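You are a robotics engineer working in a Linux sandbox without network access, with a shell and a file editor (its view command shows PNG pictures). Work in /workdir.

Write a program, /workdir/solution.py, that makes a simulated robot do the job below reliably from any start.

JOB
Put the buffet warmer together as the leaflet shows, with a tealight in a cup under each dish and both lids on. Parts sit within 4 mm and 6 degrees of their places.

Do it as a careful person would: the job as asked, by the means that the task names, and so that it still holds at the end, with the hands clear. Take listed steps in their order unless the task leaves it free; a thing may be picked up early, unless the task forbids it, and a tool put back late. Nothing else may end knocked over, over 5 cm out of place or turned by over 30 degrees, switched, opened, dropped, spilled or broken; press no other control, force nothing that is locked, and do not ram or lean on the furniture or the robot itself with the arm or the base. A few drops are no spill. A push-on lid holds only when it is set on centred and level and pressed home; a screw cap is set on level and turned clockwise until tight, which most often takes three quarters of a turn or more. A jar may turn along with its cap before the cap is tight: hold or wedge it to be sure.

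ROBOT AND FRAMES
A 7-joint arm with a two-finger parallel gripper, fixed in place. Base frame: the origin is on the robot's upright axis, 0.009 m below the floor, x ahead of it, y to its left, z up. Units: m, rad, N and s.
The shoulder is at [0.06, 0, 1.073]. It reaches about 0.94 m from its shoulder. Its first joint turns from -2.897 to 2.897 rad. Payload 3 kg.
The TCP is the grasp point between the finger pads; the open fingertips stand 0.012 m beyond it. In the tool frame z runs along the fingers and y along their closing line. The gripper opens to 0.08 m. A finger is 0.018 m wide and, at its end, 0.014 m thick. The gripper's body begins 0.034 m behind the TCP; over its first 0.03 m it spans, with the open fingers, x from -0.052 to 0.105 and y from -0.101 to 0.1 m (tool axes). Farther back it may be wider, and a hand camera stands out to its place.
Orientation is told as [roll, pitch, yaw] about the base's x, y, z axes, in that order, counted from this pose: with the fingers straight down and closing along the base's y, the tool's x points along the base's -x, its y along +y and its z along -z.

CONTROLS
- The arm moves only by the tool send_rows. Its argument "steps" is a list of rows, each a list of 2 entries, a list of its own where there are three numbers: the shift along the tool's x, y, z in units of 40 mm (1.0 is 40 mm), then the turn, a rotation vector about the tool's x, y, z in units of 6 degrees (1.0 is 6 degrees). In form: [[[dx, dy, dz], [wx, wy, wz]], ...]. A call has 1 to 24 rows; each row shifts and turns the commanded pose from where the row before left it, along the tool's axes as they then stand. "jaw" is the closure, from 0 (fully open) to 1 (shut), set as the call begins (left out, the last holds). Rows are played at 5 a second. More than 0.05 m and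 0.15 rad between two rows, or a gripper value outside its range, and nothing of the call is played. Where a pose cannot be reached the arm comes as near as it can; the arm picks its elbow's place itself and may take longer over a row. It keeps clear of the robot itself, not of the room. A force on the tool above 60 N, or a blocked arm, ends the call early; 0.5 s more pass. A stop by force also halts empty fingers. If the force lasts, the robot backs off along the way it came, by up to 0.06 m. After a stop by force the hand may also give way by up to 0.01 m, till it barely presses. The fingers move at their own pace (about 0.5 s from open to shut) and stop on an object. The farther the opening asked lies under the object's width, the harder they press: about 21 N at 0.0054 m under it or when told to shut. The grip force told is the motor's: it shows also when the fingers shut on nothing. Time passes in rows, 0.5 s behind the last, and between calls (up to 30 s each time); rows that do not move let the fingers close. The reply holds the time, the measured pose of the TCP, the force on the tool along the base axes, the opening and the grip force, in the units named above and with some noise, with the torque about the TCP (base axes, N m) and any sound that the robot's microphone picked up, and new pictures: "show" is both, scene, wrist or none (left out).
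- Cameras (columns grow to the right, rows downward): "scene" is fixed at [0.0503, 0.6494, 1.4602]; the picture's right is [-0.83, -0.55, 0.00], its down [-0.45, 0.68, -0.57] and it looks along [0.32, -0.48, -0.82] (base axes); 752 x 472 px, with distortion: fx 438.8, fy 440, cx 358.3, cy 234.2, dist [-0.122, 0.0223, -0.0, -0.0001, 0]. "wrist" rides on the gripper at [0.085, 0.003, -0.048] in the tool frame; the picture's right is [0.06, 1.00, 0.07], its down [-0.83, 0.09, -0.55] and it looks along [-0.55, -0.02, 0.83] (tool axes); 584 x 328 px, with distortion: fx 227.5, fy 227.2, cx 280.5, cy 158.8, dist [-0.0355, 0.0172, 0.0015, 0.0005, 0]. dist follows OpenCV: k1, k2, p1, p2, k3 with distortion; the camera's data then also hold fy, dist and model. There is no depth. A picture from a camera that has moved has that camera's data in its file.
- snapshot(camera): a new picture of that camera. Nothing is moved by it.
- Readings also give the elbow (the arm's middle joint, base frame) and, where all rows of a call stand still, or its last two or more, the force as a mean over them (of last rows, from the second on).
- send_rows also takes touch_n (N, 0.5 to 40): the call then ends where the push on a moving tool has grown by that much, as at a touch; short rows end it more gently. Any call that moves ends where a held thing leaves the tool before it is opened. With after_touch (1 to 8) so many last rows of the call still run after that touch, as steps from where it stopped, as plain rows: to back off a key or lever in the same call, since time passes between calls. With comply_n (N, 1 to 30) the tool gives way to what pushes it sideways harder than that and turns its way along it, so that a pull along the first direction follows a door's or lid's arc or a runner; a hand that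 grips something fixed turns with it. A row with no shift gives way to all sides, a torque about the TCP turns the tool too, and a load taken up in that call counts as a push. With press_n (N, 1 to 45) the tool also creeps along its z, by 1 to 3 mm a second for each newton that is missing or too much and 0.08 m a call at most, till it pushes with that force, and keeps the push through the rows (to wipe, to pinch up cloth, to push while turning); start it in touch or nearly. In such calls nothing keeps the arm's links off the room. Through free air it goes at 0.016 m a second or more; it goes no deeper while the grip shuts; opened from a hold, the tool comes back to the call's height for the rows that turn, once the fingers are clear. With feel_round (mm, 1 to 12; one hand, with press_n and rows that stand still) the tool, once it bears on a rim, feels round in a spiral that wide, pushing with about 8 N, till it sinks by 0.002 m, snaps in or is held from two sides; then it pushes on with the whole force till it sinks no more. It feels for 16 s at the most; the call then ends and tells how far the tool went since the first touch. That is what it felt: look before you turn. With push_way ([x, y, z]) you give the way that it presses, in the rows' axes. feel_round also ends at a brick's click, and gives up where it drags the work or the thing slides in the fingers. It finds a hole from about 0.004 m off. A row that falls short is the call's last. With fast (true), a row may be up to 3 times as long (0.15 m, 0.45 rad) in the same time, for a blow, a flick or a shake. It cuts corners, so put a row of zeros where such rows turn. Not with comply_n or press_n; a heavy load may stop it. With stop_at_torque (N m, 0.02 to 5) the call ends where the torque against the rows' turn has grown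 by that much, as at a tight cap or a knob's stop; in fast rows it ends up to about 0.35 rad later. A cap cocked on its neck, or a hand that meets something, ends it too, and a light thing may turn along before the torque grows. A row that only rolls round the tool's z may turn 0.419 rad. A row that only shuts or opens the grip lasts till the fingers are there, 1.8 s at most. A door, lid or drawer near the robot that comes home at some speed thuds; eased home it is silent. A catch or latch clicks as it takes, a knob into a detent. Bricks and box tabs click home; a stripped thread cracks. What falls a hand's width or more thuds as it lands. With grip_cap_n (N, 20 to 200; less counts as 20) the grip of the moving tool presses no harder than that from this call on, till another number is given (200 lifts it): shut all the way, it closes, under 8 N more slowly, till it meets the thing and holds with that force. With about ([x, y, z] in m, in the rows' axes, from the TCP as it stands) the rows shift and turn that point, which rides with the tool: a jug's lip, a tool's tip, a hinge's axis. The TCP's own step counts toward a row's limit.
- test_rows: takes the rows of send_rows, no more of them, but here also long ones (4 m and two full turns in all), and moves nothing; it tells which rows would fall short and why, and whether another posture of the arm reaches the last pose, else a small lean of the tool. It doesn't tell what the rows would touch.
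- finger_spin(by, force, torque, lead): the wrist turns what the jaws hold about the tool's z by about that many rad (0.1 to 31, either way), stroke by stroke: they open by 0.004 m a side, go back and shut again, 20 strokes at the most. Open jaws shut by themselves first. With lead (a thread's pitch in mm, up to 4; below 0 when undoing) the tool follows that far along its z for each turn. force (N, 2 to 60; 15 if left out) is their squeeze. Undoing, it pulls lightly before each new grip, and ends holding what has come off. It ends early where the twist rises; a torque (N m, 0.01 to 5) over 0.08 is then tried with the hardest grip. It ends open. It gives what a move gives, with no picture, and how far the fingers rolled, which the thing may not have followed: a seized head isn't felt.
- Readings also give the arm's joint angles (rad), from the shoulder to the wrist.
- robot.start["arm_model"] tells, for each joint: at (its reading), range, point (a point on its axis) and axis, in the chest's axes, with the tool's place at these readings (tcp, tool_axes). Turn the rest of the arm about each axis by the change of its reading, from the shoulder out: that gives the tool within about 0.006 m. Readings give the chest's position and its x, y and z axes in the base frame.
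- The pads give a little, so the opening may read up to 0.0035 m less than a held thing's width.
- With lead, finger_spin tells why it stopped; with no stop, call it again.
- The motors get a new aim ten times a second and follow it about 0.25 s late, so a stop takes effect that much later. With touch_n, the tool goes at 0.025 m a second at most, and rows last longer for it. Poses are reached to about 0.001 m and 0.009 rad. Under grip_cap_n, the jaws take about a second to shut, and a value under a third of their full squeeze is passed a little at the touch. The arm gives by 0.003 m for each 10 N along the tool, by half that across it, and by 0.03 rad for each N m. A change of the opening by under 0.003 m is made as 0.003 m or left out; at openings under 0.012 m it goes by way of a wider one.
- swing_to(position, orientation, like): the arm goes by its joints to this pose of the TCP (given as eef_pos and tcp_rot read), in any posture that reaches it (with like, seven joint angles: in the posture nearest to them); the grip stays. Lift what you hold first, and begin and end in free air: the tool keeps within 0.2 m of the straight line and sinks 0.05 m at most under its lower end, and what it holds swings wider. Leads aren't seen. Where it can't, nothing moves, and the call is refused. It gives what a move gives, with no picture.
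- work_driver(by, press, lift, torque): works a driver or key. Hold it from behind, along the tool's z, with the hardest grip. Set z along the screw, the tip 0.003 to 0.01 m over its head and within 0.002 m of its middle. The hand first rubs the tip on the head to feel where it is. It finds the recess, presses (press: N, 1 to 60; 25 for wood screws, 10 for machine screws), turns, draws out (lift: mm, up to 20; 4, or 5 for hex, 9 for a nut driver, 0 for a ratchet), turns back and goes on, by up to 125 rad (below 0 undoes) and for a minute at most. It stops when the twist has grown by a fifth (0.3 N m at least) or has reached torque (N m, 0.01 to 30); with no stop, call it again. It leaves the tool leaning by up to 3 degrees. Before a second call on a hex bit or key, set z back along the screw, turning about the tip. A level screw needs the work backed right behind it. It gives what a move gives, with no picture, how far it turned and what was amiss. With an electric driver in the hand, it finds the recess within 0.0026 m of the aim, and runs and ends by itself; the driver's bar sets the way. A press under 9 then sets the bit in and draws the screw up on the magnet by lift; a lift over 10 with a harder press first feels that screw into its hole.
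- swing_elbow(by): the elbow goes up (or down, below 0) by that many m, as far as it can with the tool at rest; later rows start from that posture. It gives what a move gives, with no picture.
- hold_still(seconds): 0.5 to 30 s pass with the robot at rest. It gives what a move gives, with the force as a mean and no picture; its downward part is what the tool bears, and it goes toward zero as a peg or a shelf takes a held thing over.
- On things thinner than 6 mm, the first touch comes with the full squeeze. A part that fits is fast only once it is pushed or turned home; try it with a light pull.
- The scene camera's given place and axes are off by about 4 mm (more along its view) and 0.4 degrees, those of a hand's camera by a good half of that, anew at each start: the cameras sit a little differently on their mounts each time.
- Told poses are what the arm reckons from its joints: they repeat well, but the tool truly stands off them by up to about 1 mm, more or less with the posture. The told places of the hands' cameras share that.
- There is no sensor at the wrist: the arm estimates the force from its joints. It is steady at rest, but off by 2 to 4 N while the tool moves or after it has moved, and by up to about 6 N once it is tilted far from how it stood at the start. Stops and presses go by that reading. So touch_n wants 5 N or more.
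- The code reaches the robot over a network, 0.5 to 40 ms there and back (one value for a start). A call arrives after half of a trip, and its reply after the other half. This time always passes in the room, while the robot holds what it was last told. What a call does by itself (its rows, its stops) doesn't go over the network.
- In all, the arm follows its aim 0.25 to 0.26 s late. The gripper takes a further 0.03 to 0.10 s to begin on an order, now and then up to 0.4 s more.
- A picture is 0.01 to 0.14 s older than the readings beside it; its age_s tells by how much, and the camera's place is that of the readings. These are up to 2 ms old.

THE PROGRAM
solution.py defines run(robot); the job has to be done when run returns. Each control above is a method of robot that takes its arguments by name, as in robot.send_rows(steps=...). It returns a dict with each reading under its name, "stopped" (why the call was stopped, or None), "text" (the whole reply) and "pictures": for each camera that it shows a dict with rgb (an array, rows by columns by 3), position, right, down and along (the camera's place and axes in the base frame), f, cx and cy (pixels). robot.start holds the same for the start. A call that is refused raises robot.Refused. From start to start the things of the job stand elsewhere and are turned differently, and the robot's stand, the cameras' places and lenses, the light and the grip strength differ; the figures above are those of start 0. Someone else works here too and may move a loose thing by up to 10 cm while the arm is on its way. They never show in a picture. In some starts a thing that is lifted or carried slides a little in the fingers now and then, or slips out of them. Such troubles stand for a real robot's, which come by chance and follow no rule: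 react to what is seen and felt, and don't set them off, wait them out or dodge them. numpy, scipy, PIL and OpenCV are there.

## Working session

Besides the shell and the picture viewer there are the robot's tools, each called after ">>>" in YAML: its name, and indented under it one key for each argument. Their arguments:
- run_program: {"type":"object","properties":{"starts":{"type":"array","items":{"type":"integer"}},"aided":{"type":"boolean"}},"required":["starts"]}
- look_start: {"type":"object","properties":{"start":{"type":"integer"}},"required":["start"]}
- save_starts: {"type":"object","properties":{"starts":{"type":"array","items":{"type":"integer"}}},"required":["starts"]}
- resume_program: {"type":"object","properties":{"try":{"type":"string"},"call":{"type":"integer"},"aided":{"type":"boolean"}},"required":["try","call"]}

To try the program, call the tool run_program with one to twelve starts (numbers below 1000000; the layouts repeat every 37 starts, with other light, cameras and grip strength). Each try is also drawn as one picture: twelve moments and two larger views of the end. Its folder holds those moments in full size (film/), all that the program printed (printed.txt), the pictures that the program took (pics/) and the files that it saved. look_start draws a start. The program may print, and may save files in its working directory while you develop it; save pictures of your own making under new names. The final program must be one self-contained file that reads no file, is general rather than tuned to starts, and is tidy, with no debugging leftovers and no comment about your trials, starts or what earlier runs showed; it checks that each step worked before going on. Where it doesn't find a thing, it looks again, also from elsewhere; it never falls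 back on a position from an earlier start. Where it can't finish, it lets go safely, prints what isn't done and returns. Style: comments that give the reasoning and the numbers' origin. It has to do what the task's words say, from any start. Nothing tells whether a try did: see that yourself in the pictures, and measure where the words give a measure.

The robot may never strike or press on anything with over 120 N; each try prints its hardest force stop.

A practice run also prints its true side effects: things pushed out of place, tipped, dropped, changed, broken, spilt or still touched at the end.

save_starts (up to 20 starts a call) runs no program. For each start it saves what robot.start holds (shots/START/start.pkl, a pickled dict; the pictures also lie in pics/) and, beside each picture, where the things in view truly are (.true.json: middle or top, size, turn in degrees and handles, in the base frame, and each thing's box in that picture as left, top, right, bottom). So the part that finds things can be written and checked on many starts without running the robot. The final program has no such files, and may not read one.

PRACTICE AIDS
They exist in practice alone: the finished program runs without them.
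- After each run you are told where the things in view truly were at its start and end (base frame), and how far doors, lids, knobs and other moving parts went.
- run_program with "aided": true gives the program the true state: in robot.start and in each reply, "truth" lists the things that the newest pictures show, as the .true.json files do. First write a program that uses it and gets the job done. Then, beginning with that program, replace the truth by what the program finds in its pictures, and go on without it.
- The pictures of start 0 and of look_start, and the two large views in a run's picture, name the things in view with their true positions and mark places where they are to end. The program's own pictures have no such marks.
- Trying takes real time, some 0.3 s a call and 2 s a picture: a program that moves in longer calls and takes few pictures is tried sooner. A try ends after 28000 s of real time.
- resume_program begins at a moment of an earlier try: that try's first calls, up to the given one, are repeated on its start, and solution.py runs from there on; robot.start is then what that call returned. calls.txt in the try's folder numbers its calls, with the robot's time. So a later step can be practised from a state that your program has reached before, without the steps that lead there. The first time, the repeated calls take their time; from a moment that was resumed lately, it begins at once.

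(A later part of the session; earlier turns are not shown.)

```bash
cd /workdir/dev; cat src/00_head.py src/10_shapes.py
```

```text
"""Put the buffet warmer together in the order that its leaflet shows.

The base stays where it stands. Onto it go the two burner cups, the tealights,
the side panels, the top frame, the dishes and the lids.

The fits leave about a millimetre of play, so every part is located by fitting a
model of its edges to pictures of the hand camera, whose mounting is calibrated
on the base first. A part is looked at again just before it is gripped, in the
hand just before it is set down, and once more after it has been let go.
"""
from collections import namedtuple
from functools import cached_property
from itertools import product

import cv2
import numpy as np
from scipy import ndimage
from scipy.linalg import eigh
from scipy.spatial import ConvexHull, cKDTree
from scipy.spatial.transform import Rotation

MM = 0.001
X, Y, Z = np.eye(3)


# ---------------------------------------------------------------- geometry

def unit(v):
    v = np.asarray(v, float)
    return v / (np.linalg.norm(v, axis=-1, keepdims=True) + 1e-12)


def norm(v):
    return np.linalg.norm(v, axis=-1)


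def turn(rotvec):
    return cv2.Rodrigues(np.array(rotvec, float))[0]


def rotvec(matrix):
    return Rotation.from_matrix(matrix).as_rotvec()


def wrap(angle, period=2 * np.pi):
    return (angle + period / 2) % period - period / 2


def bearing(v):
    return float(np.arctan2(v[1], v[0]))


def heading(angle):
    return np.array([np.cos(angle), np.sin(angle), 0.0])


class Pose:
    """A rigid placement: `pose @ pose` chains, `pose @ points` maps points."""

    def __init__(self, p=(0, 0, 0), R=np.eye(3)):
        self.p = np.array(p, float)
        self.R = np.array(R, float)

    def __matmul__(self, other):
        if isinstance(other, Pose):
            R = self.R @ other.R
            # One Newton step toward a true rotation keeps rounding errors from building up.
            return Pose(self.p + self.R @ other.p, 1.5 * R - 0.5 * R @ R.T @ R)
        return np.asarray(other, float) @ self.R.T + self.p

    def inv(self):
        return Pose(-self.p @ self.R, self.R.T)

    def shifted(self, by):
        return Pose(self.p + by, self.R)

    def turned(self, by, about=None):
        about = self.p if about is None else about
        R = turn(by)
        return Pose(about + R @ (self.p - about), R @ self.R)

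    def at_height(self, z):
        return Pose((*self.p[:2], z), self.R)

    @property
    def yaw(self):
        return bearing(self.R[:, 0])

    @property
    def tilt(self):
        return float(np.arccos(np.clip(self.R[2, 2], -1, 1)))


def upright(p, yaw=0.0):
    return Pose(p, turn(yaw * Z))


# ------------------------------------------------------------------- parts
BASE_HALF = [134.5, 67.6, 7.6, 1.5]
RING = [57, 25.8, 29.1, 12.4]
CHANNEL = [122, 5.8, 65, 26.2]
MOUTH = [3.1, 61.1]
FRAME_HALF = [140, 70, 2]
OPENING = [57, 45.3, 53.8]
SLOT = [122, 34, 2.7, 12.5]
HANDLE = [136.2, 3.3, 19.4, 28.5]
PANEL = [59.85, 1.5, 97.5, 2]
TAB = [34, 10.8, 108.4, 3.4]
FLANGE = [54.1, 62.6, 22, 49.2]
BOWL = [44.9, 53.4, 13]
BOWL_FOOT = [37.7, 45.5, 7]
LID = [52.15, 60.6, 20.2, 8.5]
SKIRT = [43, 51.5, 12]
KNOB = [11.5, 19, 32.2, 1.2]
CUP = [24, 21, 15.2, 23.9]
LIGHT = [18.75, 23.4]
BOARD_HALF = [85, 125, 8]
HOLDERS_TOP = (0, 75, 24)
LEAFLET = [210, 136, 264]


def rounded(half_x, half_y, radius=0.0, at=(0, 0), facets=6):
    """Counter-clockwise outline of a rectangle with rounded corners, or a circle."""
    points = []
    for k, (sx, sy) in enumerate(((1, 1), (-1, 1), (-1, -1), (1, -1))):
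        for a in (k + np.linspace(0, 1, facets + 1)) * np.pi / 2:
            points.append((sx * (half_x - radius) + radius * np.cos(a),
                           sy * (half_y - radius) + radius * np.sin(a)))
    points = np.array(points) + at
    return points[norm(points - np.roll(points, 1, 0)) > 1e-6]


def circle(radius, at=(0, 0), facets=8):
    """The corners lie a little outside, so that the facets' middles are on the circle."""
    radius = radius / np.cos(np.pi / 4 / facets)
    return rounded(radius, radius, radius, at, facets)


def at_height(outline, z):
    return np.column_stack([outline, np.full(len(outline), float(z))])


def lattice(xs, ys, zs):
    return np.stack(np.meshgrid(xs, ys, zs), -1).reshape(-1, 3) * MM


# An edge shows whenever its first face does, only as a silhouette, or only in a close-up.
PLAIN, SILHOUETTE, CLOSE_UP = range(3)


class Shape:
    """A part's visible edges, its convex solids (what it hides) and its skin (what can be hit).

    An edge sample holds its place, its direction, the normals of the two faces that meet
    there, and `shade`: +1 or -1 where the first face is known to be lighter or darker than
    what lies beyond the edge. Its `kind` tells when it can be seen.
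    """

    def __init__(self, name, period):
        self.name = name
        self.period = period        # the part looks the same after this turn; 0 if it is round
        self.edges = np.zeros((0, 14))
        self.planes = np.zeros((0, 4))
        self.first_plane = []
        self.skin = np.zeros((0, 3))
        self.dark = np.zeros((0, 3))    # points on its black paint

    def line(self, a, b, face, side, shade=0, kind=PLAIN, pitch=5.0):
        a, b = np.asarray(a, float), np.asarray(b, float)
        count = max(1, int(round(norm(b - a) / pitch)))
        points = a + (np.arange(count)[:, None] + 0.5) / count * (b - a)
        rest = np.r_[unit(b - a), face, side, shade, kind]
        self.edges = np.vstack([self.edges, np.hstack([points * MM, np.tile(rest, (count, 1))])])
        self.skin = np.vstack([self.skin, points * MM])

    def loop(self, corners, face=Z, hole=False, **style):
        for a, b in zip(corners, np.roll(corners, -1, 0)):
            side = unit(np.cross(b - a, face))
            self.line(a, b, face, -side if hole else side, **style)

    def wall(self, rings, shade=0):
        """The silhouettes of a body that runs through these outlines, from its foot up."""
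        rings = np.array(rings)
        ahead = np.roll(rings, -1, 1)
        faces = unit(np.cross((ahead - rings)[:-1], np.diff(rings, axis=0)))
        axis = unit(rings[-1].mean(0) - rings[0].mean(0))
        caps = np.tile(axis, (1, rings.shape[1], 1))
        bands = np.concatenate([-caps, faces, caps])
        for i in range(len(rings)):
            for j in range(rings.shape[1]):
                self.line(rings[i, j], ahead[i, j], bands[i + 1, j], bands[i, j], shade, SILHOUETTE)
                if i:
                    self.line(rings[i - 1, j], rings[i, j], faces[i - 1, j], faces[i - 1, j - 1],
                              shade, SILHOUETTE)

    def solid(self, *rings):
        planes = ConvexHull(np.vstack(rings) * MM).equations
        self.first_plane.append(len(self.planes))
        self.planes = np.vstack([self.planes, np.unique(planes.round(6), axis=0)])

    def prism(self, outline, foot, top):
        rings = [at_height(outline, foot), at_height(outline, top)]
        self.solid(*rings)
        return rings


def base_shape():
    shape = Shape("base", np.pi)
    shape.wall(shape.prism(rounded(*BASE_HALF[:2]), BASE_HALF[3], BASE_HALF[2]))
    for end in (-1, 1):
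        at = (end * RING[0], 0)
        shape.loop(at_height(circle(RING[1], at), RING[3]), hole=True, shade=1)
        shape.loop(at_height(circle(RING[2], at), RING[3]), shade=1)
        at = (end * CHANNEL[0], 0)
        _, top = shape.prism(rounded(*CHANNEL[1:3], at=at), BASE_HALF[2], CHANNEL[3])
        shape.loop(top)
        shape.loop(at_height(rounded(*MOUTH, at=at), CHANNEL[3]), hole=True, shade=1)
    shape.dark = lattice((-105, -57, 0, 57, 105), (-50, 0, 50), BASE_HALF[2])
    return shape


def frame_shape():
    shape = Shape("frame", np.pi)
    hx, hy, top = FRAME_HALF
    shape.loop(at_height(rounded(hx, hy), top))
    shape.prism(rounded(OPENING[0] - OPENING[1], hy), 0, top)
    inner = OPENING[0] + OPENING[1]
    for end in (-1, 1):
        shape.loop(at_height(rounded(*OPENING[1:], at=(end * OPENING[0], 0)), top), hole=True)
        shape.prism(rounded((hx - inner) / 2, hy, at=(end * (hx + inner) / 2, 0)), 0, top)
        shape.prism(rounded(hx, (hy - OPENING[2]) / 2, at=(0, end * (hy + OPENING[2]) / 2)), 0, top)
        for side in (-1, 1):
            slot = rounded(*SLOT[2:], at=(end * SLOT[0], side * SLOT[1]))
            shape.loop(at_height(slot, top), hole=True)
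        shape.wall(shape.prism(rounded(*HANDLE[1:3], at=(end * HANDLE[0], 0)), top, HANDLE[3]), -1)
    shape.dark = lattice((-HANDLE[0], HANDLE[0]), (-12, 0, 12), HANDLE[3] * 0.6)
    return shape


def panel_shape():
    shape = Shape("panel", np.pi)
    half, thick, top, cut = PANEL
    mid, tab, tip, bevel = TAB

    def faces(outline):
        return [np.array([(x, y, z) for x, z in outline], float) for y in (thick, -thick)]

    def tab_at(x):
        return [(x + tab, top), (x + tab, tip - bevel), (x + tab - bevel, tip),
                (x - tab + bevel, tip), (x - tab, tip - bevel), (x - tab, top)]

    body = [(-half, top), (-half, cut), (cut - half, 0), (half - cut, 0), (half, cut), (half, top)]
    front, back = faces(body + tab_at(mid) + tab_at(-mid))
    shape.wall([front, back], -1)
    shape.edges = shape.edges[shape.edges[:, 2] > 0]    # its foot is lost in its own shadow
    # A held panel is seen edge-on, and only the creases across its edge tell if it has slid.
    sides = unit(np.cross(np.roll(front, -1, 0) - front, -Y))
    for k, corner in enumerate(front):
        shape.line(corner * (1, 0.7, 1), corner * (1, -0.7, 1), sides[k], sides[k - 1], 0, CLOSE_UP, 0.7)
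    for outline in (body, tab_at(mid), tab_at(-mid)):
        shape.solid(*faces(outline))
    shape.skin = np.vstack([shape.skin, lattice(np.linspace(-half, half, 13), 0, np.linspace(0, top, 11))])
    shape.dark = np.vstack([lattice((-52, -26, 0, 26, 52), 0, (30, 62, 90)), lattice((-mid, mid), 0, top + 5)])
    return shape


def dish_shape():
    shape = Shape("dish", np.pi)
    top = FLANGE[3]
    under, rim = shape.prism(rounded(*FLANGE[:3]), top - 2.3, top)
    shape.loop(rim)
    shape.loop(under[::-1], face=-Z, kind=SILHOUETTE)
    foot, mouth = at_height(rounded(*BOWL_FOOT), 0), at_height(rounded(*BOWL), top)
    shape.loop(mouth, hole=True)
    shape.solid(foot, mouth)
    shape.loop(foot[::-1], face=-Z, kind=SILHOUETTE)
    return shape


def lid_shape():
    shape = Shape("lid", np.pi)
    shape.loop(shape.prism(rounded(*LID[:3]), LID[3] - 1, LID[3])[1])
    radius, foot, top, bevel = KNOB
    rings = [at_height(circle(r, facets=5), z) for r, z in
             ((radius - bevel, foot), (radius, foot + bevel), (radius, top - bevel), (radius - bevel, top))]
    shape.wall(rings, -1)
    shape.solid(*rings)
    shape.skin = np.vstack([shape.skin, at_height(rounded(*SKIRT), 0) * MM])
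    shape.dark = lattice((-5, 5), (-5, 5), top - 3)
    return shape


def cup_shape():
    shape = Shape("cup", 0)
    foot, rim = at_height(circle(CUP[3]), 0), at_height(circle(CUP[0]), CUP[2])
    shape.solid(foot, rim)
    shape.wall([foot, rim])
    shape.loop(foot[::-1], face=-Z)
    shape.loop(rim)
    shape.loop(at_height(circle(CUP[1]), CUP[2]), hole=True)
    return shape


def tealight_shape():
    shape = Shape("tealight", 0)
    foot, top = shape.prism(circle(LIGHT[0]), 0, LIGHT[1])
    shape.wall([foot, top])
    shape.loop(foot[::-1], face=-Z)
    shape.loop(top, shade=1)
    return shape


def board_shape():
    """The panels come on this board, at the end with its four slotted holders."""
    shape = Shape("board", 2 * np.pi)
    foot, top = shape.prism(rounded(*BOARD_HALF[:2]), 0, BOARD_HALF[2])
    shape.loop(top)
    holders = lattice(np.outer((-1, 1), np.arange(28, 53, 6)), np.add.outer((50, 100), (-6, 6)), (16, 24))
    shape.skin = np.vstack([shape.skin, foot * MM, holders])
    return shape


def leaflet_shape():
    """A sheet that leans back on its stand. The hand's camera sees its lower edge and the sides."""
    shape = Shape("leaflet", 2 * np.pi)
    half, back, top = LEAFLET
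    up, face = np.array([0, back, top]), unit((0, -top, back))
    shape.line(-half * X, half * X, Z, -Y)
    for side in (-X, X):
        shape.line(half * side, half * side + up / 2, face, side, shade=1)
    shape.solid([half * side + s * up + d * Y for side in (-X, X) for s in (0, 1) for d in (0, 1)])
    shape.skin = np.array([x * X + s * up for x in np.linspace(-half, half, 29) for s in np.linspace(0, 1, 21)]) * MM
    return shape


def finger_shape():
    """In tool axes, from the pad's face. It only ever hides things."""
    shape = Shape("finger", 0)
    _, root = shape.prism(rounded(9, 7, at=(0, 7)), 12, -4)
    shape.solid(root, at_height(rounded(10, 12, at=(0, 24)), -34))
    return shape


def all_shapes():
    return {s.name: s for s in (base_shape(), frame_shape(), panel_shape(), dish_shape(),
                                lid_shape(), cup_shape(), tealight_shape(), board_shape(),
                                leaflet_shape(), finger_shape())}


SHAPES = all_shapes()


class Part:
    """One thing in the room: its shape, its size relative to that shape and its pose."""

    def __init__(self, name, pose, scale=1.0):
        self.name = name
        self.shape = SHAPES[name]
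        self.pose = pose
        self.scale = scale
        self.seat = None        # where it has been seen to sit in the warmer
        self.doubtful = False   # it was taken only for want of a better match

    def at(self, *local_mm):
        return self.pose @ (np.array(local_mm) * MM * self.scale)

    def moved_to(self, pose):
        return Part(self.name, pose, self.scale)

    def middle(self):
        return self.at(0, 0, self.shape.skin[:, 2].max() / 2 / MM)

    def skin(self):
        return self.pose @ (self.shape.skin * self.scale)

    def foot(self):
        return self.skin()[:, 2].min()

    def top(self):
        return self.skin()[:, 2].max()

    def lies_under(self, others):
        """The share of the part that has one of the others over it."""
        skin = self.skin()
        return np.any([other.blocks(skin, skin + Z, 0) for other in others], 0).mean()

    def blocks(self, starts, ends, margin):
        """Which of these stretches of sight pass through the part, grown by the margin?"""
        into = self.pose.inv()
        normals, offsets = self.shape.planes[:, :3], self.shape.planes[:, 3] * self.scale - margin
        outside = (into @ starts) @ normals.T + offsets
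        rate = ((ends - starts) @ into.R.T) @ normals.T
        rate[np.abs(rate) < 1e-9] = 1e-9
        cross = -outside / rate
        enter = np.maximum.reduceat(np.where(rate < 0, cross, 0), self.shape.first_plane, axis=1)
        leave = np.minimum.reduceat(np.where(rate > 0, cross, 1), self.shape.first_plane, axis=1)
        return (np.minimum(leave, 1) > np.maximum(enter, 0)).any(1)
```

```bash
cd /workdir/dev; cat src/70_job.py
```

```text
# ---------------------------------------------------------------- building

MOST_SETBACKS = 20

# How far a part may sit off its grip, along and about the tool's axes. Flat pads leave it free
# only in their own plane; the frame and a dish also sag in their pinch, and a knob may roll.
IN_HAND = {name: np.array([2 * MM, 0.3 * MM, 2 * MM, 0.003, 0.04, 0.001]) for name in STEPS}
IN_HAND["frame"] = np.array([2 * MM, 0.3 * MM, 2 * MM, 0.04, 0.04, 0.001])
IN_HAND["dish"] = np.array([2 * MM, 0.5 * MM, 2 * MM, 0.06, 0.04, 0.001])
IN_HAND["lid"] = np.array([2 * MM, 0.5 * MM, 2 * MM, 0.02, 0.04, 0.04])
DISH_SAG = np.radians(2)

# Should a part catch on its seat's edge, it is aimed this much to each side in turn.
ASIDES = MM * np.array([(0, 0, 0), (0, 0, 0), (0, 1.5, 0), (0, -1.5, 0), (1.5, 0, 0), (-1.5, 0, 0)])


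def offset(part, seat):
    return part.middle() - part.moved_to(seat.pose).middle()


def slid(part, hand):
    """Where its weight may have taken a held part: straight down, or a fallen panel round its tab."""
    depth = part.top() - (hand @ tip_points(0))[:, 2].min()
    poses = [part.pose.shifted(-sink * Z) for sink in np.arange(3 * MM, depth, 1.5 * MM)]
    across = part.pose.R[:, 0]
    if part.name == "panel" and abs(across @ hand.R[:, 1]) > 0.7:
        axis = across * np.copysign(1, np.cross(part.pose.R[:, 2], Z) @ across)
        poses += [part.pose.turned(swing * axis, part.at(0, 0, PANEL[2] + 4))
                  for swing in np.arange(-0.15, part.pose.tilt + 0.15, 0.05)]
    return poses


def is_sunk(part, seat):
    """Is the part down in its seat, well within the 4 mm and 6 degrees asked, but for leaning panels?"""
    off = offset(part, seat)
    play = 9 * MM if part.name in ("panel", "frame") else 3.2 * MM
    askew = abs(wrap(part.pose.yaw - seat.pose.yaw, np.pi)) if part.shape.period else 0
    # A part that hangs on a rim or a tab stands at least 4 mm higher at one side.
    uneven = np.ptp(part.shape.skin[:, :2] @ part.pose.R[2, :2])
    return norm(off[:2]) < play and abs(off[2]) < 2.5 * MM and askew < 0.06 and uneven < 3 * MM and part.pose.tilt < 0.1


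class Builder:
    """Takes the leaflet's steps in their order, and repeats one until it is seen to have worked."""

    def __init__(self, robot):
        self.arm = Arm(robot)
        self.scene = Scene(self.arm)
        self.tried = []         # grips that have failed in this step
        self.spot = None        # where the work is, and so where to look after a setback
        self.held = None        # the part in the fingers,
        self.hold = None        # its pose in the tool's frame
        self.origin = None      # and the pose that it was taken from

    def lacking(self):
        """The steps that are still open, each with its number of parts."""
        names = [part.name for part in self.scene.placed]
        return {name: step.count - names.count(name) for name, step in STEPS.items()
                if names.count(name) < step.count}

    def free_seats(self, name):
        step, placed = STEPS[name], self.scene.placed
        seats = [Seat(carrier, upright(np.array(place) * MM * carrier.scale, step.yaw))
                 for carrier in placed if carrier.name == step.carrier for place in step.places]
        return [seat for seat in seats
                if not any(part.name == name and norm(offset(part, seat)) < 0.02 for part in placed)]

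    def off_place(self, point):
        """How far a point is beside the nearest of the places, as they are counted from the base."""
        return min(((point - self.scene.base.at(*place)) * (1, 1, 0)
                    for step in STEPS.values() for place in step.places), key=norm)

    def accept(self, part):
        """Count a loose part as placed if it sits in one of the free seats."""
        part.seat = next((seat for seat in self.free_seats(part.name) if is_sunk(part, seat)), None)
        if part.seat:
            self.scene.loose.remove(part)
            self.scene.placed.append(part)
            self.tried = []
        return bool(part.seat)

    def plan(self, parts):
        """The best move of one of these parts to a seat. A fallen panel may have to go by way of its board."""
        scene, best, options = self.scene, None, []
        for part in parts:
            strays = [other for other in scene.loose if other is not part]
            seats = [seat for seat in self.free_seats(part.name) if not part.moved_to(seat.pose).lies_under(strays)]
            options.append((part, Planner(scene, part), seats))
        for part, planner, seats in options:
            best = planner.best(part, seats, self.tried, best.cost if best else np.inf) or best
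        for (part, planner, seats), board in product(options, scene.fixtures):
            if not best and (part.name, board.name) == ("panel", "board"):
                best = planner.best(part, planner.lay_byes(part, board, seats), self.tried)
        return best

    def examine(self, part, yaw, last=False):
        """Measure a part and its neighbours from close by: along `yaw`, first or `last`, and from the side."""
        arm, scene = self.arm, self.scene
        self.spot = part.middle()
        aside = yaw - np.copysign(1.4, yaw - bearing(self.spot - arm.shoulder) - 0.8)
        scene.travel(arm.pose.at_height(max(arm.pose.p[2], scene.table + 0.17)))
        arm.grip(FULL_OPENING)
        views = [scene.look(self.spot, way) for way in ((aside, yaw) if last else (yaw, aside))]
        for gone in scene.review(views, self.spot):
            self.spot = gone.middle()
            raise Setback(f"a {gone.name} is not where it should be")
        if not part.shape.period:
            part.pose = true_way_up(part, views, scene.others(part))
        if not scene.confirm(part, views):
            raise Setback(f"the {part.name} cannot be made out")

    def grasp(self, plan):
        arm, scene = self.arm, self.scene
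        part, grip = plan.part, plan.grip
        arm.grip(grip.opening)
        # The last look is taken with the fingertips 25 mm over the part.
        rise = part.top() - (part.pose @ grip.hand).p[2] + 37 * MM
        scene.travel((part.pose @ grip.hand).shifted(rise * Z))
        share = scene.track(part, [scene.picture()], SLID)
        if share is not None and share < GONE:
            raise Setback(f"the {part.name} has been moved")
        hand = part.pose @ grip.hand
        self.tried.append(hand)
        up = unit(Z - hand.R[:, 1] * hand.R[2, 1])
        near = hand.shifted((rise - 20 * MM) * up)
        arm.go(near, touch_n=8)
        arm.settle(near, near.p)
        self.close_on(part, grip)

    def close_on(self, part, grip):
        arm, hand = self.arm, part.pose @ grip.hand
        arm.move(hand, stride=0.003, touch_n=6)
        if norm(arm.pose.p - hand.p) > 4 * MM:
            raise Setback(f"the hand met something on its way to the {part.name}")
        # A tealight is wax in thin foil; the rest is steel.
        arm.grip(0, 6, grip_cap_n=25 if part.name == "tealight" else 60)
        if not 0.6 * grip.width < arm.opening < grip.width + 4 * MM:
            arm.grip(grip.opening)
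            raise Setback(f"the fingers missed the {part.name}")
        # The pads centre the part and turn it square to themselves; other errors stay.
        error = hand.inv() @ arm.pose
        self.hold = (grip.hand @ Pose(error.p * (1, 0, 1), turn(rotvec(error.R) * Y))).inv()
        self.held, self.origin, arm.load_width = part, arm.pose @ self.hold, arm.opening

    def see_hold(self):
        """Measure how the held part sits in the fingers. Returns the view."""
        arm, scene, part = self.arm, self.scene, self.held
        view = scene.picture()
        arm.check_hold()
        part.pose = arm.pose @ self.hold
        pose, share = locate(part, [view], scene.others(part), IN_HAND[part.name], arm.pose, slid(part, arm.pose))
        self.share=share
        if share and share > SEEN:
            part.pose, self.hold = pose, arm.pose.inv() @ pose
        return view

    def lift(self):
        self.arm.go(self.arm.pose.shifted(25 * MM * Z), stride=0.006)

    def comes_along(self, grip):
        """Lift the part that has just been gripped. Returns whether it is still as deep in the fingers."""
        self.lift()
        if self.held.name == "dish":
            self.hold = self.hold.turned(np.copysign(DISH_SAG, self.hold.p[1]) * X, np.zeros(3))
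        self.see_hold()
        return norm((self.hold @ grip.hand).p) < 7 * MM

    def pick_up(self, plan):
        self.grasp(plan)
        if not self.comes_along(plan.grip):
            # The fingers stay around it while they take it anew, or a panel could topple.
            self.arm.move(self.origin @ self.hold.inv(), stride=1.5 * MM, touch_n=6)
            self.open_hand(plan.grip.opening)
            self.close_on(plan.part, plan.grip)
            if not self.comes_along(plan.grip):
                raise Setback(f"the {plan.part.name} keeps sliding in the fingers")

    def let_hang(self, plan):
        """If a fallen panel swings about its tab, its weight is left to stand it up. Returns a new plan."""
        arm, panel = self.arm, plan.part
        yaw = arm.spin(arm.pose)
        to_foot = heading(yaw) @ (panel.pose.p - arm.pose.p)
        # High enough for it to hang clear of the other panel.
        arm.go(arm.pose.at_height(self.scene.table + 0.24), stride=0.008)
        self.see_hold()
        # Friction stops the swing early; turning the fingers the panel's way takes up some of the rest.
        self.scene.travel(arm.drawn_in(hand_pose(arm.pose.p, yaw, np.copysign(0.35, to_foot))), panel)
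        self.see_hold()
        self.origin = Pose(self.origin.p, panel.pose.R)
        grip = plan.grip._replace(hand=self.hold.inv())
        plan = Planner(self.scene, panel).best(panel, self.free_seats("panel"), given=grip)
        if not plan:
            raise Setback("the panel hangs so that it cannot be set in")
        return plan

    def carry(self, goal):
        """Take the held part to 25 mm over where it would begin to sink into a seat at the goal."""
        part = self.held
        part.pose = self.arm.pose @ self.hold
        hand = goal.shifted((STEPS[part.name].entry * part.scale + 25) * MM * Z) @ self.hold.inv()
        if norm((goal.p - part.pose.p)[:2]) < 12 * MM:
            self.arm.go(hand, stride=0.006)
        else:
            self.scene.travel(hand, part)

    def sight_in(self, seat):
        """See the held part and what it goes onto in one picture, so that the camera's errors cancel."""
        view, carrier = self.see_hold(), seat.carrier
        # A dish goes wherever the frame sways.
        for part in (carrier.seat.carrier, carrier) if carrier.name == "dish" else (carrier,):
            share = self.scene.track(part, [view], IN_SEAT[part.name])
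            if share is not None and share < GONE and part in self.scene.placed:
                self.spot = part.middle()
                raise Setback(f"the {part.name} is not where it was")

    def aim(self, plan):
        """So that the parts' plays do not add up, 0.6 mm of each is spent toward the true place."""
        seat, off = plan.seat.pose, self.off_place(plan.seat.pose.p)
        seat = seat.shifted(-unit(off) * min(norm(off), 0.6 * MM))
        return seat @ release(self.held, self.hold.inv(), self.arm.opening, plan.tilt)

    def lower(self, goal):
        """Lower the held part gently toward the goal, until it is there or touches something."""
        arm, part = self.arm, self.held
        depth = (STEPS[part.name].entry * part.scale + 4) * MM
        over = goal.shifted(depth * Z)
        arm.move(over @ self.hold.inv(), touch_n=8)
        arm.settle(over @ self.hold.inv(), over.p)
        arm.check_hold()
        # Half a millimetre too deep presses with under 2 N. A stop comes 0.25 s late, so slowly.
        down = goal.p - (arm.pose @ self.hold).p - 0.5 * MM * Z
        if arm.move(arm.pose.shifted(down), stride=max(1.5 * MM, depth / 22), touch_n=6):
            arm.move(arm.pose.shifted(MM * Z))
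        arm.check_hold()

    def is_down(self, goal):
        """A part that has caught on an edge is too high by its entry, which is 4 mm at least."""
        return (self.arm.pose @ self.hold).p[2] - goal.p[2] < max(3.2, STEPS[self.held.name].entry / 7) * MM

    def open_hand(self, opening):
        arm = self.arm
        self.scene.shift(self.held, arm.pose @ self.hold @ self.held.pose.inv())
        self.held, arm.load_width = None, 0
        arm.grip(opening, 4)

    def let_go(self):
        """Open just enough to be clear of the part, and rise slowly until the fingers are past it."""
        self.open_hand(self.arm.opening + 10 * MM)
        self.arm.move(self.arm.pose.shifted(0.04 * Z), stride=0.01)

    def set_down(self, plan):
        part, seat = plan.part, plan.seat
        for aside in ASIDES:
            self.carry(self.aim(plan))
            self.sight_in(seat)
            self.lower(self.aim(plan) @ Pose(aside))
            # The far end of the frame can pry the fingers apart before a touch is felt.
            if part.name == "frame" and self.is_down(self.aim(plan)):
                self.sight_in(seat)
            # A part that is only half righted is laid on its seat, where it cannot roll away.
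            if norm(plan.tilt) > 0.7:
                return self.let_go()
            if self.is_down(self.aim(plan)):
                self.let_go()
                part.pose = seat.pose
                return
            self.lift()
        raise Setback(f"the {part.name} does not go into its seat")

    def put_back(self):
        for aside in ASIDES[1:]:
            self.carry(self.origin)
            self.lower(self.origin @ Pose(aside))
            if self.is_down(self.origin):
                break
        self.let_go()

    def add_one(self, name):
        arm = self.arm
        loose = [part for part in self.scene.loose if part.name == name]
        if not loose:
            raise Setback(f"no {name} is in sight")
        # What has fallen onto the warmer may sit in a seat already, or block one.
        part, plan = min(loose, key=lambda part: norm(self.off_place(part.middle()))), self.plan(loose)
        if plan and norm(self.off_place(part.middle())) > 0.01:
            part = plan.part
        self.examine(part, arm.spin(plan.part.pose @ plan.grip.hand if plan else arm.pose), last=True)
        if self.accept(part):
            return
        plan = self.plan([part])
        if not plan:
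            raise Setback(f"the {name} cannot be gripped where it is")
        self.pick_up(plan)
        if name == "panel" and norm(rotvec(self.hold.R @ plan.grip.hand.R)) > 0.1:
            plan = self.let_hang(plan)
        self.set_down(plan)
        self.examine(part, arm.spin(arm.pose))
        if not self.accept(part):
            raise Setback(f"the {name} does not yet sit right")

    def is_crooked(self, part):
        """Has a placed part used up more than its share of the 4 mm allowed?"""
        if part.name == "panel":
            # It stands by itself up to 1.7 degrees. Once the frame is on, it goes with that.
            return part.pose.tilt > np.radians(1) and "frame" in self.lacking()
        # A dish stays within its play of the frame and of its lid.
        return norm(self.off_place(part.middle())) > {"frame": 1.7 * MM, "lid": 2.3 * MM}.get(part.name, np.inf)

    def straighten(self):
        """Slide crooked parts to their places without lifting them."""
        arm = self.arm
        for part in filter(self.is_crooked, self.scene.placed * 2):
            plan = Planner(self.scene, part).best(part, [part.seat], self.tried)
            if plan:
                self.examine(part, arm.spin(part.pose @ plan.grip.hand), last=True)
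            if plan and self.is_crooked(part):
                self.grasp(plan)
                seat = part.seat.pose
                goal = upright(seat.p - self.off_place(seat.p), part.pose.yaw + wrap(seat.yaw - part.pose.yaw, np.pi))
                hand = goal.at_height(self.origin.p[2]) @ self.hold.inv()
                arm.settle(hand, hand.p)
                self.let_go()
                self.examine(part, arm.spin(arm.pose))

    def withdraw(self):
        """Put back what is held, and rise clear of everything."""
        arm = self.arm
        try:
            if self.held:
                arm.check_hold()
                self.put_back()
        except Setback:
            self.held.pose = arm.pose @ self.hold
            self.spot = self.held.middle()
            if not arm.has_lost_load():
                arm.move(arm.pose.at_height(self.scene.table + 14 * MM), stride=0.003, touch_n=6)
                self.let_go()
            self.held, arm.load_width = None, 0
        arm.move(arm.pose.at_height(max(arm.pose.p[2], self.scene.table + 0.23)), stride=0.015)
        arm.grip(FULL_OPENING)

    def build(self):
        for attempt in range(MOST_SETBACKS):
            # Steps of the golden angle never repeat a view.
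            self.scene.slant = 0.6 * np.sin(2.4 * attempt)
            try:
                if self.spot is None:
                    self.scene.survey()
                    self.spot = self.scene.base.middle()
                else:
                    self.withdraw()
                    self.scene.take_stock(self.spot)
                # What has not been found cannot be kept clear of. Low parts may turn up later.
                for name in filter(self.scene.missing, KIT if attempt < 2 else ["panel"]):
                    raise Setback(f"a {name} has not been found")
                self.straighten()
                while self.lacking():
                    self.add_one(next(iter(self.lacking())))
                    self.straighten()
                return
            except (Setback, self.arm.robot.Refused) as why:
                print(f"Setback: {why}.")
        raise Setback("there were too many setbacks")


def run(robot):
    builder = Builder(robot)
    try:
        builder.build()
        print("The buffet warmer is complete.")
    except Setback as why:
        left = ", ".join(f"{count} x {name}" for name, count in builder.lacking().items())
        print(f"Stopped, because {why}. Not done: {left or 'setting the top straight'}.")
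    try:
        builder.withdraw()
    except robot.Refused as why:
        print(f"The hand could not be taken clear: {why}")
```

```bash
cd /workdir/dev; cat src/60_scene.py src/30_search.py
```

```text
# ------------------------------------------------------------ keeping track

# Large parts come first, since they hide small ones and rule out look-alikes.
KIT = {"base": 1, "frame": 1, "panel": 2, "dish": 2, "lid": 2, "tealight": 2, "cup": 2}
# How they may lean (rad): with one side up on a board, by about its thickness in their own radius.
LEANS = {"base": (0,), "frame": (0, 0.05), "panel": (0, 0.07), "dish": (0, 0.11), "lid": (0, 0.11),
         "tealight": (0, 0.2, 0.4), "cup": (0, 0.17, 0.33)}
# After a fall, large parts may be propped up on others, and small ones lie any way round.
PROPPED = (0, 0.12, 0.24, 0.36, 0.48)
TUMBLED = np.pi * np.array((0, 14, 7, 1, 13, 2, 12, 6, 8, 5, 9, 3, 11, 4, 10)) / 14
ON_TABLE = (0, 0.003, 0.006, 0.009)     # heights of a foot, from the table's up to a board's
USUAL_TABLE = 0.74      # where the search for the table's height begins

# A part that is there shows 0.7 to 0.95 of its edges. Clutter bears out about 0.4.
PLAINLY, SEEN, GONE = 0.74, 0.55, 0.42

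# Doubts for `fit`, in level axes along the part: one that is free, one that lies level, and one that can
# only have slid a little. The panels can lean 2.4 degrees, which shifts the frame by 4.5 mm.
FREE = np.repeat([4 * MM, 0.1], 3)
LEVEL = np.array([0.01, 0.01, 0.01, 0.001, 0.001, 0.05])
SLID = np.array([1.5 * MM, 1.5 * MM, 0.05 * MM, 2e-4, 2e-4, 0.01])
SWAYED = np.array([5 * MM, 1.5 * MM, 0.05 * MM, 2e-4, 2e-4, 0.01])
LEANING = np.array([1 * MM, 0.5 * MM, 0.05 * MM, 0.05, 2e-4, 0.005])
IN_SEAT = {**dict.fromkeys(SHAPES, SLID), "panel": LEANING, "frame": SWAYED}

Guess = namedtuple("Guess", "part score views")


class Scene:
    """Knows where the parts are, and moves the camera about to find out."""

    def __init__(self, arm):
        self.arm = arm
        self.mount = Mount(3 * MM, 0.005)
        self.base = None
        self.loose = []
        self.placed = []        # the base, and what has been seen to sit in its seat
        self.guesses = []       # what the latest search has turned up
        self.fixtures = []      # the panels' board with its holders, and the leaflet
        self.table = USUAL_TABLE
        self.scale = 0.96
        self.slant = 0.0        # added to the yaw of every look, so that a second try sees other sides

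    @property
    def parts(self):
        return self.placed + self.loose

    def others(self, part):
        return [other for other in self.parts if other is not part]

    def missing(self, name):
        return KIT[name] - sum(part.name == name for part in self.parts)

    def picture(self):
        self.arm.play([], 2, show="wrist")
        fingers = [Part("finger", self.arm.pose @ upright(side * self.arm.opening / 2 * Y, yaw))
                   for side, yaw in ((1, 0), (-1, np.pi))]
        return View(self.arm.reply["pictures"]["wrist"], self.mount, fingers)

    def travel(self, goal, held=None):
        """Go up, across and down. A load is carried low, so that it has not far to fall."""
        arm = self.arm
        load = arm.pose.inv() @ held.skin() if held else np.zeros((0, 3))
        height = Planner(self, held).travel_height(arm.pose, goal, load)
        # The empty hand also stays over anything that may have been moved: panels stand 0.12 m tall.
        height = max(height, 0 if held else self.table + 0.16)
        pace = dict(stride=0.025, twist=0.09) if held else {}
        for pose in (arm.pose, goal):
            arm.go(pose.at_height(max(height, pose.p[2])), **pace)
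        if not held:
            arm.unwind()
        if goal.p[2] < height:
            arm.go(goal, touch_n=8)

    def look(self, target, yaw, height=0.19, back=0.5, lean=0.0, over=0.16):
        """A picture from `height` above the target and `back` times that short of it.

        The wish gives way to the arm's reach, and the tool stays `over` the table.
        """
        out = bearing(target - self.arm.shoulder)
        hand = hand_pose(target, out + np.clip(wrap(yaw - out - 0.8) + 0.8 + self.slant, -1.6, 3.2), lean)
        eye = target + height * (Z - back * heading(self.arm.spin(hand)))
        hand = hand.shifted(eye - hand @ self.arm.camera)
        hand = hand.at_height(max(hand.p[2], self.table + over))
        for _ in range(20):
            if self.arm.strain(hand) < 0.5:
                break
            # The arm works best about 0.6 m from its axis.
            offset = (hand.p - self.arm.shoulder) * (1, 1, 0)
            hand = hand.shifted(0.015 * unit(offset) * np.sign(0.6 - norm(offset)))
        clear = Planner(self).travel_height(hand, hand)
        self.travel(hand.at_height(max(hand.p[2], clear)))
        return self.picture()

    def shift(self, part, motion):
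        """Move a part together with all that it carries."""
        part.pose = motion @ part.pose
        for rider in self.placed:
            if rider.seat and rider.seat.carrier is part:
                self.shift(rider, motion)

    def track(self, part, views, doubt=FREE):
        """Follow a part from where it is thought to be. Returns its support, None if it is hidden."""
        pose, share = locate(part, views, self.others(part), doubt)
        if share and share > SEEN:
            self.shift(part, pose @ part.pose.inv())
        return share

    def confirm(self, part, views, doubt=FREE):
        return (self.track(part, views, doubt) or 0) > SEEN

    def review(self, views, spot, least=GONE, spared=()):
        """Follow all parts near a spot. Forget and return those whose place is plainly empty."""
        gone = []
        lids = [part for part in self.parts if part.name == "lid"]
        framed = any(part.name == "frame" and part.top() > self.table + 0.1 for part in self.parts)
        for part in self.parts:
            placed = part in self.placed
            # A lid leaves only 2 mm of a dish's rim in sight, and its own edge would pass for that.
            hidden = part.name == "dish" and part.lies_under(lids) > 0.3
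            if norm((part.pose.p - spot)[:2]) < (0.3 if placed else 0.15) and not hidden:
                share = self.track(part, views, IN_SEAT[part.name] if placed else FREE)
                part.doubtful &= (share or 0) <= PLAINLY
                # What is under the frame is dimly seen, but cannot get away.
                caged = framed and placed and part.foot() < self.table + 0.03
                if share is not None and share < least and not caged and part not in spared:
                    gone.append(part)
        for part in gone:
            self.forget(part)
        return gone

    def forget(self, part):
        for group in (self.placed, self.loose):
            if part in group:
                group.remove(part)
        for rider in [rider for rider in self.placed if rider.seat and rider.seat.carrier is part]:
            self.forget(rider)

    def is_possible(self, part):
        """A part can be neither in the table nor in another part, but for a tealight in a cup."""
        skin, middle = part.skin(), part.middle()[None]
        for other in self.others(part):
            pair = {part.name: part, other.name: other}
            if len(pair) == 1 and norm(other.middle() - middle) < 12 * MM:
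                return False
            if set(pair) == {"cup", "tealight"} and pair["tealight"].foot() > pair["cup"].foot() + 2 * MM:
                continue
            if other.blocks(middle, middle, MM):
                return False
            if other.name != "dish" and other.blocks(skin, skin, -1.5 * MM).mean() > 0.15:
                return False
        return part.foot() > self.table - 5 * MM

    def refine(self, part, views):
        """Fit a guess to the views. Returns whether it is worth keeping."""
        fit([part], views, self.parts, FREE)
        if (support(part, views, self.parts) or 0) < GONE or not self.is_possible(part):
            return False
        part.pose, _ = locate(part, views, self.parts, FREE)
        # A part can lie in so many ways that one would always fit some corner or the edge of a lid.
        return part.pose.tilt < 0.45 or (weakest_support(part, views, self.parts) > 0.48
                                         and part.lies_under(self.parts) < 0.3)

    def search(self, name, volume, leans, heights=ON_TABLE, lying=False):
        """Guess where the missing parts of a kind are, and take a plain match at once."""
        for lean in leans:
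            if self.missing(name):
                new = volume.candidates(name, self.scale, stances(name, lean, lying), heights, 10)
                new = [Guess(part, score, volume.views) for score, part in new if self.refine(part, volume.views)]
                self.guesses += new
                if self.adopt(new, PLAINLY):
                    self.adopt_rest(name, PLAINLY)

    def adopt(self, guesses, least):
        """Take the best of these guesses, if its support exceeds the least. Returns whether it did."""
        rated = [(support(part, views, self.parts) or 0, score, part) for part, score, views in guesses
                 if part not in self.parts and self.is_possible(part)]
        share, score, part = max(rated, key=lambda entry: sum(entry[:2]), default=(0, 0, None))
        # Clutter may do well by one of the two measures, but not by both.
        if share <= least or score + share < 1.12:
            return False
        part.doubtful = share <= PLAINLY
        self.add(part)
        return True

    def adopt_rest(self, name, least=SEEN):
        """Each find changes what hides the other guesses and what they are seen against."""
        for _ in range(self.missing(name)):
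            self.adopt([guess for guess in self.guesses if guess.part.name == name], least)

    def add(self, part):
        if part.name == "base":
            self.base, self.placed = part, [part]
        else:
            self.loose.append(part)

    def search_all(self, volume, thorough):
        """Search for parts as they come, then in the likeliest ways to end a fall, or in all."""
        for name in KIT:
            self.search(name, volume, LEANS[name])
        self.search("panel", volume, PROPPED if thorough else PROPPED[:2], lying=True)
        for name in ("tealight", "cup"):
            self.search(name, volume, TUMBLED if thorough else TUMBLED[:3], np.arange(0, 0.04, 0.003))
        if thorough:
            self.search("panel", volume, PROPPED, np.arange(0.015, 0.04, 0.006), lying=True)
            self.search("panel", volume, np.arange(0, 0.7, 0.1), np.arange(0, 0.03, 0.006))
            for name in ("frame", "dish", "lid"):
                self.search(name, volume, PROPPED, np.arange(0, 0.135, 0.006))

    def find_fixtures(self, volume):
        """Note what else the hand has to keep clear of. These plain outlines match to 0.75 and more."""
        self.fixtures = []
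        for name, scale, height in (("board", self.scale, 0), ("leaflet", 1, 3 * MM)):
            # Both have their high end away from the robot.
            turns = [R for R in stances(name) if R[:, 1] @ (self.base.pose.p - self.arm.shoulder) > 0]
            rated = []
            for score, part in volume.candidates(name, scale, turns, [height], 15):
                fit([part], volume.views, self.parts, LEVEL * (1, 1, 0.1, 1, 1, 1), (9, 7, 5, 4, 3, 2))
                share = support(part, volume.views, self.parts) or 0
                if share > 0.65 and score + share > 1.3:
                    rated.append((score + share, part))
            if rated:
                self.fixtures.append(max(rated, key=lambda entry: entry[0])[1])

    def base_guesses(self):
        """Rough places of the base: first from the fixed camera, then from a sweep of the hand's."""
        def best_in(view, count):
            volume = Volume([view], upright(self.arm.shoulder).at_height(USUAL_TABLE), (1, 1), 5 * MM)
            # In one view, height and size cannot be told apart; only the place counts here.
            for score, part in volume.candidates("base", self.scale, stances("base", cell=5 * MM),
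                                                 (-0.04, -0.02, 0, 0.02, 0.04), count):
                ray = part.pose.p - view.pose.p
                if score > 0.45:
                    yield upright(view.pose.p + ray * (USUAL_TABLE - view.pose.p[2]) / ray[2], part.pose.yaw)

        yield from best_in(View(self.arm.robot.start["pictures"]["scene"], Mount(4 * MM, 0.007)), 1)
        for way in (0.7, 0, -0.7, -1.4, 1.4, 2.1):
            self.travel(hand_pose(self.arm.shoulder + 0.45 * heading(way), way))
            yield from best_in(self.picture(), 1)

    def overview(self, base, over=0.16):
        """Views of the base and of both its sides. Turning and leaning the hand shows how the camera sits."""
        out = bearing(base.p - self.arm.shoulder)
        out += wrap(base.yaw + np.pi / 2 - out, np.pi)
        middle = upright(base.p, out)
        # ahead of the base, to its left, the hand's yaw, the camera's height, the hand's lean
        stations = ((-0.15, 0.36, 3.0, 0.3, 0), (-0.08, 0.36, 0, 0.33, 0), (0, 0.35, -1.5, 0.33, 0),
                    (0, 0, -1.5, 0.25, 0.25), (-0.08, 0, 0, 0.33, 0), (0, 0, 0, 0.27, -0.35),
                    (-0.08, -0.33, 0, 0.33, 0), (0, -0.33, 1.5, 0.33, 0), (-0.1, -0.3, 3.0, 0.3, 0),
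                    (-0.05, 0, 3.0, 0.27, 0), (0, 0, 1.5, 0.25, 0.25))
        return [self.look(middle @ (ahead, left, 0), out + yaw, height, 0.5 + 0.7 * lean, lean, over)
                for ahead, left, yaw, height, lean in stations]

    def whole_table(self, views):
        return Volume(views, upright(self.base.pose.p, self.base.pose.yaw), (0.7, 0.35))

    def survey(self):
        """Find the base, calibrate the camera on it and find the other parts beside it."""
        for guess in self.base_guesses():
            views = self.overview(guess)
            (_, base), = Volume(views, guess, (0.22, 0.16)).candidates(
                "base", self.scale, stances("base"), np.arange(-0.04, 0.04, 0.003), 1)
            fit([base], views, [], LEVEL, (9, 8, 7, 6, 5, 5, 4, 4, 3, 3, 2, 1.5), calibrate=True)
            if (support(base, views, []) or 0) > 0.65:
                self.add(base)
                self.table, self.scale = base.pose.p[2], base.scale
                volume = self.whole_table(views)
                for name in KIT:
                    self.search(name, volume, LEANS[name])
                    self.adopt_rest(name)
                large = [part for part in self.parts if part.shape.period]
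                fit(large, views, self.parts, np.r_[LEVEL, np.tile(FREE, len(large) - 1)], calibrate=True)
                self.table, self.scale = base.pose.p[2], base.scale
                for part in self.parts:
                    part.scale = self.scale
                self.find_fixtures(self.whole_table(views))
                return
            self.mount.error = np.zeros(6)
        raise Setback("the warmer's base is nowhere to be seen")

    def find_missing(self, views, spot):
        """Search near the spot, and if need be look over the whole table."""
        self.guesses = []
        self.search_all(Volume(views, upright(spot), (0.22, 0.22)), thorough=True)
        if any(map(self.missing, KIT)):
            self.search_all(self.whole_table(views + self.overview(self.base.pose, 0.23)), thorough=False)
        for name in KIT:
            self.adopt_rest(name)

    def take_stock(self, spot):
        """After a surprise: look all round the spot for whatever has moved."""
        spot = np.r_[spot[:2], self.table]
        out = bearing(spot - self.arm.shoulder)
        views = [self.look(spot, out + yaw, 0.29, 0.45, over=0.23) for yaw in (-1.5, 0, 1.5, 3.0)]
        self.review(views, spot, SEEN, spared=self.placed)
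        # What was never plainly seen may be clutter, and has to win against all other guesses again.
        self.loose = [part for part in self.loose if not part.doubtful]
        self.find_missing(views, spot)
        # What has fallen may hide what is in place, so that is judged only now.
        if self.review(views, spot, SEEN, spared=self.loose):
            self.find_missing(views, spot)

# --------------------------------------------------------------- searching

class Volume:
    """What several views say about the space over a rectangle, in level layers of square cells.

    An edge that truly lies in a layer falls on the same cells from every view and adds up;
    edges at other heights are smeared out.
    """

    def __init__(self, views, middle, half, cell=3 * MM):
        self.views, self.middle, self.cell = views, middle, cell
        xs, ys = (np.arange(-h, h, cell) for h in half)
        self.grid = middle @ np.dstack([*np.meshgrid(xs, ys), np.zeros((len(ys), len(xs)))])
        self.layers = {}

    def layer(self, k):
        if k not in self.layers:
            total, seen = 0, 0
            for view in self.views:
                pixels = view.project(self.grid + k * self.cell * Z).astype(np.float32)
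                cues = view.sample(pixels, view.cues)
                edge = cues[..., 0] + 1j * cues[..., 1]
                # A slope s in the picture is the slope a*s + b*conj(s) in the layer.
                by_y, by_x = np.gradient(pixels[..., 0] + 1j * pixels[..., 1])
                a, b = by_x.conj() + 1j * by_y.conj(), by_x + 1j * by_y
                level = a * a * edge + 2 * a * b * np.abs(edge) + b * b * edge.conj()
                level *= np.abs(edge) / (np.abs(level) + 1e-9)
                inside = view.inside(pixels)
                total += np.stack([level.real, level.imag, cues[..., 2]]) * inside
                seen += inside.astype(np.float32)
            self.layers[k] = total / (seen + 0.5)
        return self.layers[k]

    def template(self, shape, scale, R):
        """Cells (counted from under the part's middle), cues and weights that a part turned by R shows."""
        R = self.middle.R.T @ R
        edges, skin = shape.edges[shape.edges[:, 13] != CLOSE_UP], shape.skin @ R.T * scale
        foot = np.r_[skin[:, :2].mean(0), skin[:, 2].min()]
        upper = (np.abs(edges[:, 3:6] @ R[2]) < 0.6) & ((edges[:, 6:9] + edges[:, 9:12]) @ R[2] > 0.3)
        edges = edges[upper][::max(1, upper.sum() // 48)]
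        along = edges[:, 3:6] @ (R[0] + 1j * R[1])
        weight = -along ** 2 / np.abs(along) ** 2 / len(edges)
        for cue, points, weights in ((0, edges[:, :3], weight.real), (1, edges[:, :3], weight.imag),
                                     (2, shape.dark, np.full(len(shape.dark), 0.4 / max(1, len(shape.dark))))):
            for cell, w in zip(np.rint((points @ R.T * scale - foot) / self.cell).astype(int), weights):
                if abs(w) * len(edges) > 0.2:
                    yield cell, cue, w

    def candidates(self, name, scale, turns, heights, count):
        """The best places for a part whose lowest point is at one of these heights over the middle."""
        shape, (rows, columns) = SHAPES[name], self.grid.shape[:2]
        best = np.full((rows, columns), -1, np.float32)
        choice = np.zeros((rows, columns, 2), int)
        for t, R in enumerate(turns):
            terms = [(dz, cue, w, np.s_[max(0, -dy):rows - max(0, dy), max(0, -dx):columns - max(0, dx)],
                      np.s_[max(0, dy):rows - max(0, -dy), max(0, dx):columns - max(0, -dx)])
                     for (dx, dy, dz), cue, w in self.template(shape, scale, R)]
            for k in np.unique(np.rint(np.array(heights) / self.cell).astype(int)):
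                score = np.zeros_like(best)
                for dz, cue, w, to, source in terms:
                    cv2.scaleAdd(self.layer(k + dz)[cue][source], w, score[to], score[to])
                choice[score > best] = t, k
                np.maximum(best, score, out=best)
        peaks = np.argwhere(best == ndimage.maximum_filter(best, 7))
        found = []
        for row, column in peaks[np.argsort(-best[tuple(peaks.T)])[:count]]:
            t, k = choice[row, column]
            skin = shape.skin @ turns[t].T * scale
            foot = np.r_[skin[:, :2].mean(0), skin[:, 2].min()]
            pose = Pose(self.grid[row, column] + k * self.cell * Z - foot, turns[t])
            found.append((best[row, column], Part(name, pose, scale)))
        return found


def stances(name, lean=0.0, lying=False, cell=3 * MM):
    """Turns of a part that leans by this angle from standing, or from `lying` on its face.

    They are so closely spaced that one of them has the outline right to about a cell.
    """
    shape = SHAPES[name]
    rest = turn(lying * np.pi / 2 * X)
    outline = (shape.skin @ rest.T)[:, :2]
    step = 1.5 * cell / norm(outline - outline.mean(0)).max()
    yaws = np.arange(0, 2 * np.pi if lying else shape.period, step) if shape.period else [0]
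    # From above, a wrong lean shows only half as much as a wrong yaw.
    ways = 1 + int(2 * np.pi * np.sin(lean) / max(step, 0.12))
    return [turn(lean * heading(2 * np.pi * k / ways)) @ turn(yaw * Z) @ rest for k in range(ways) for yaw in yaws]
```

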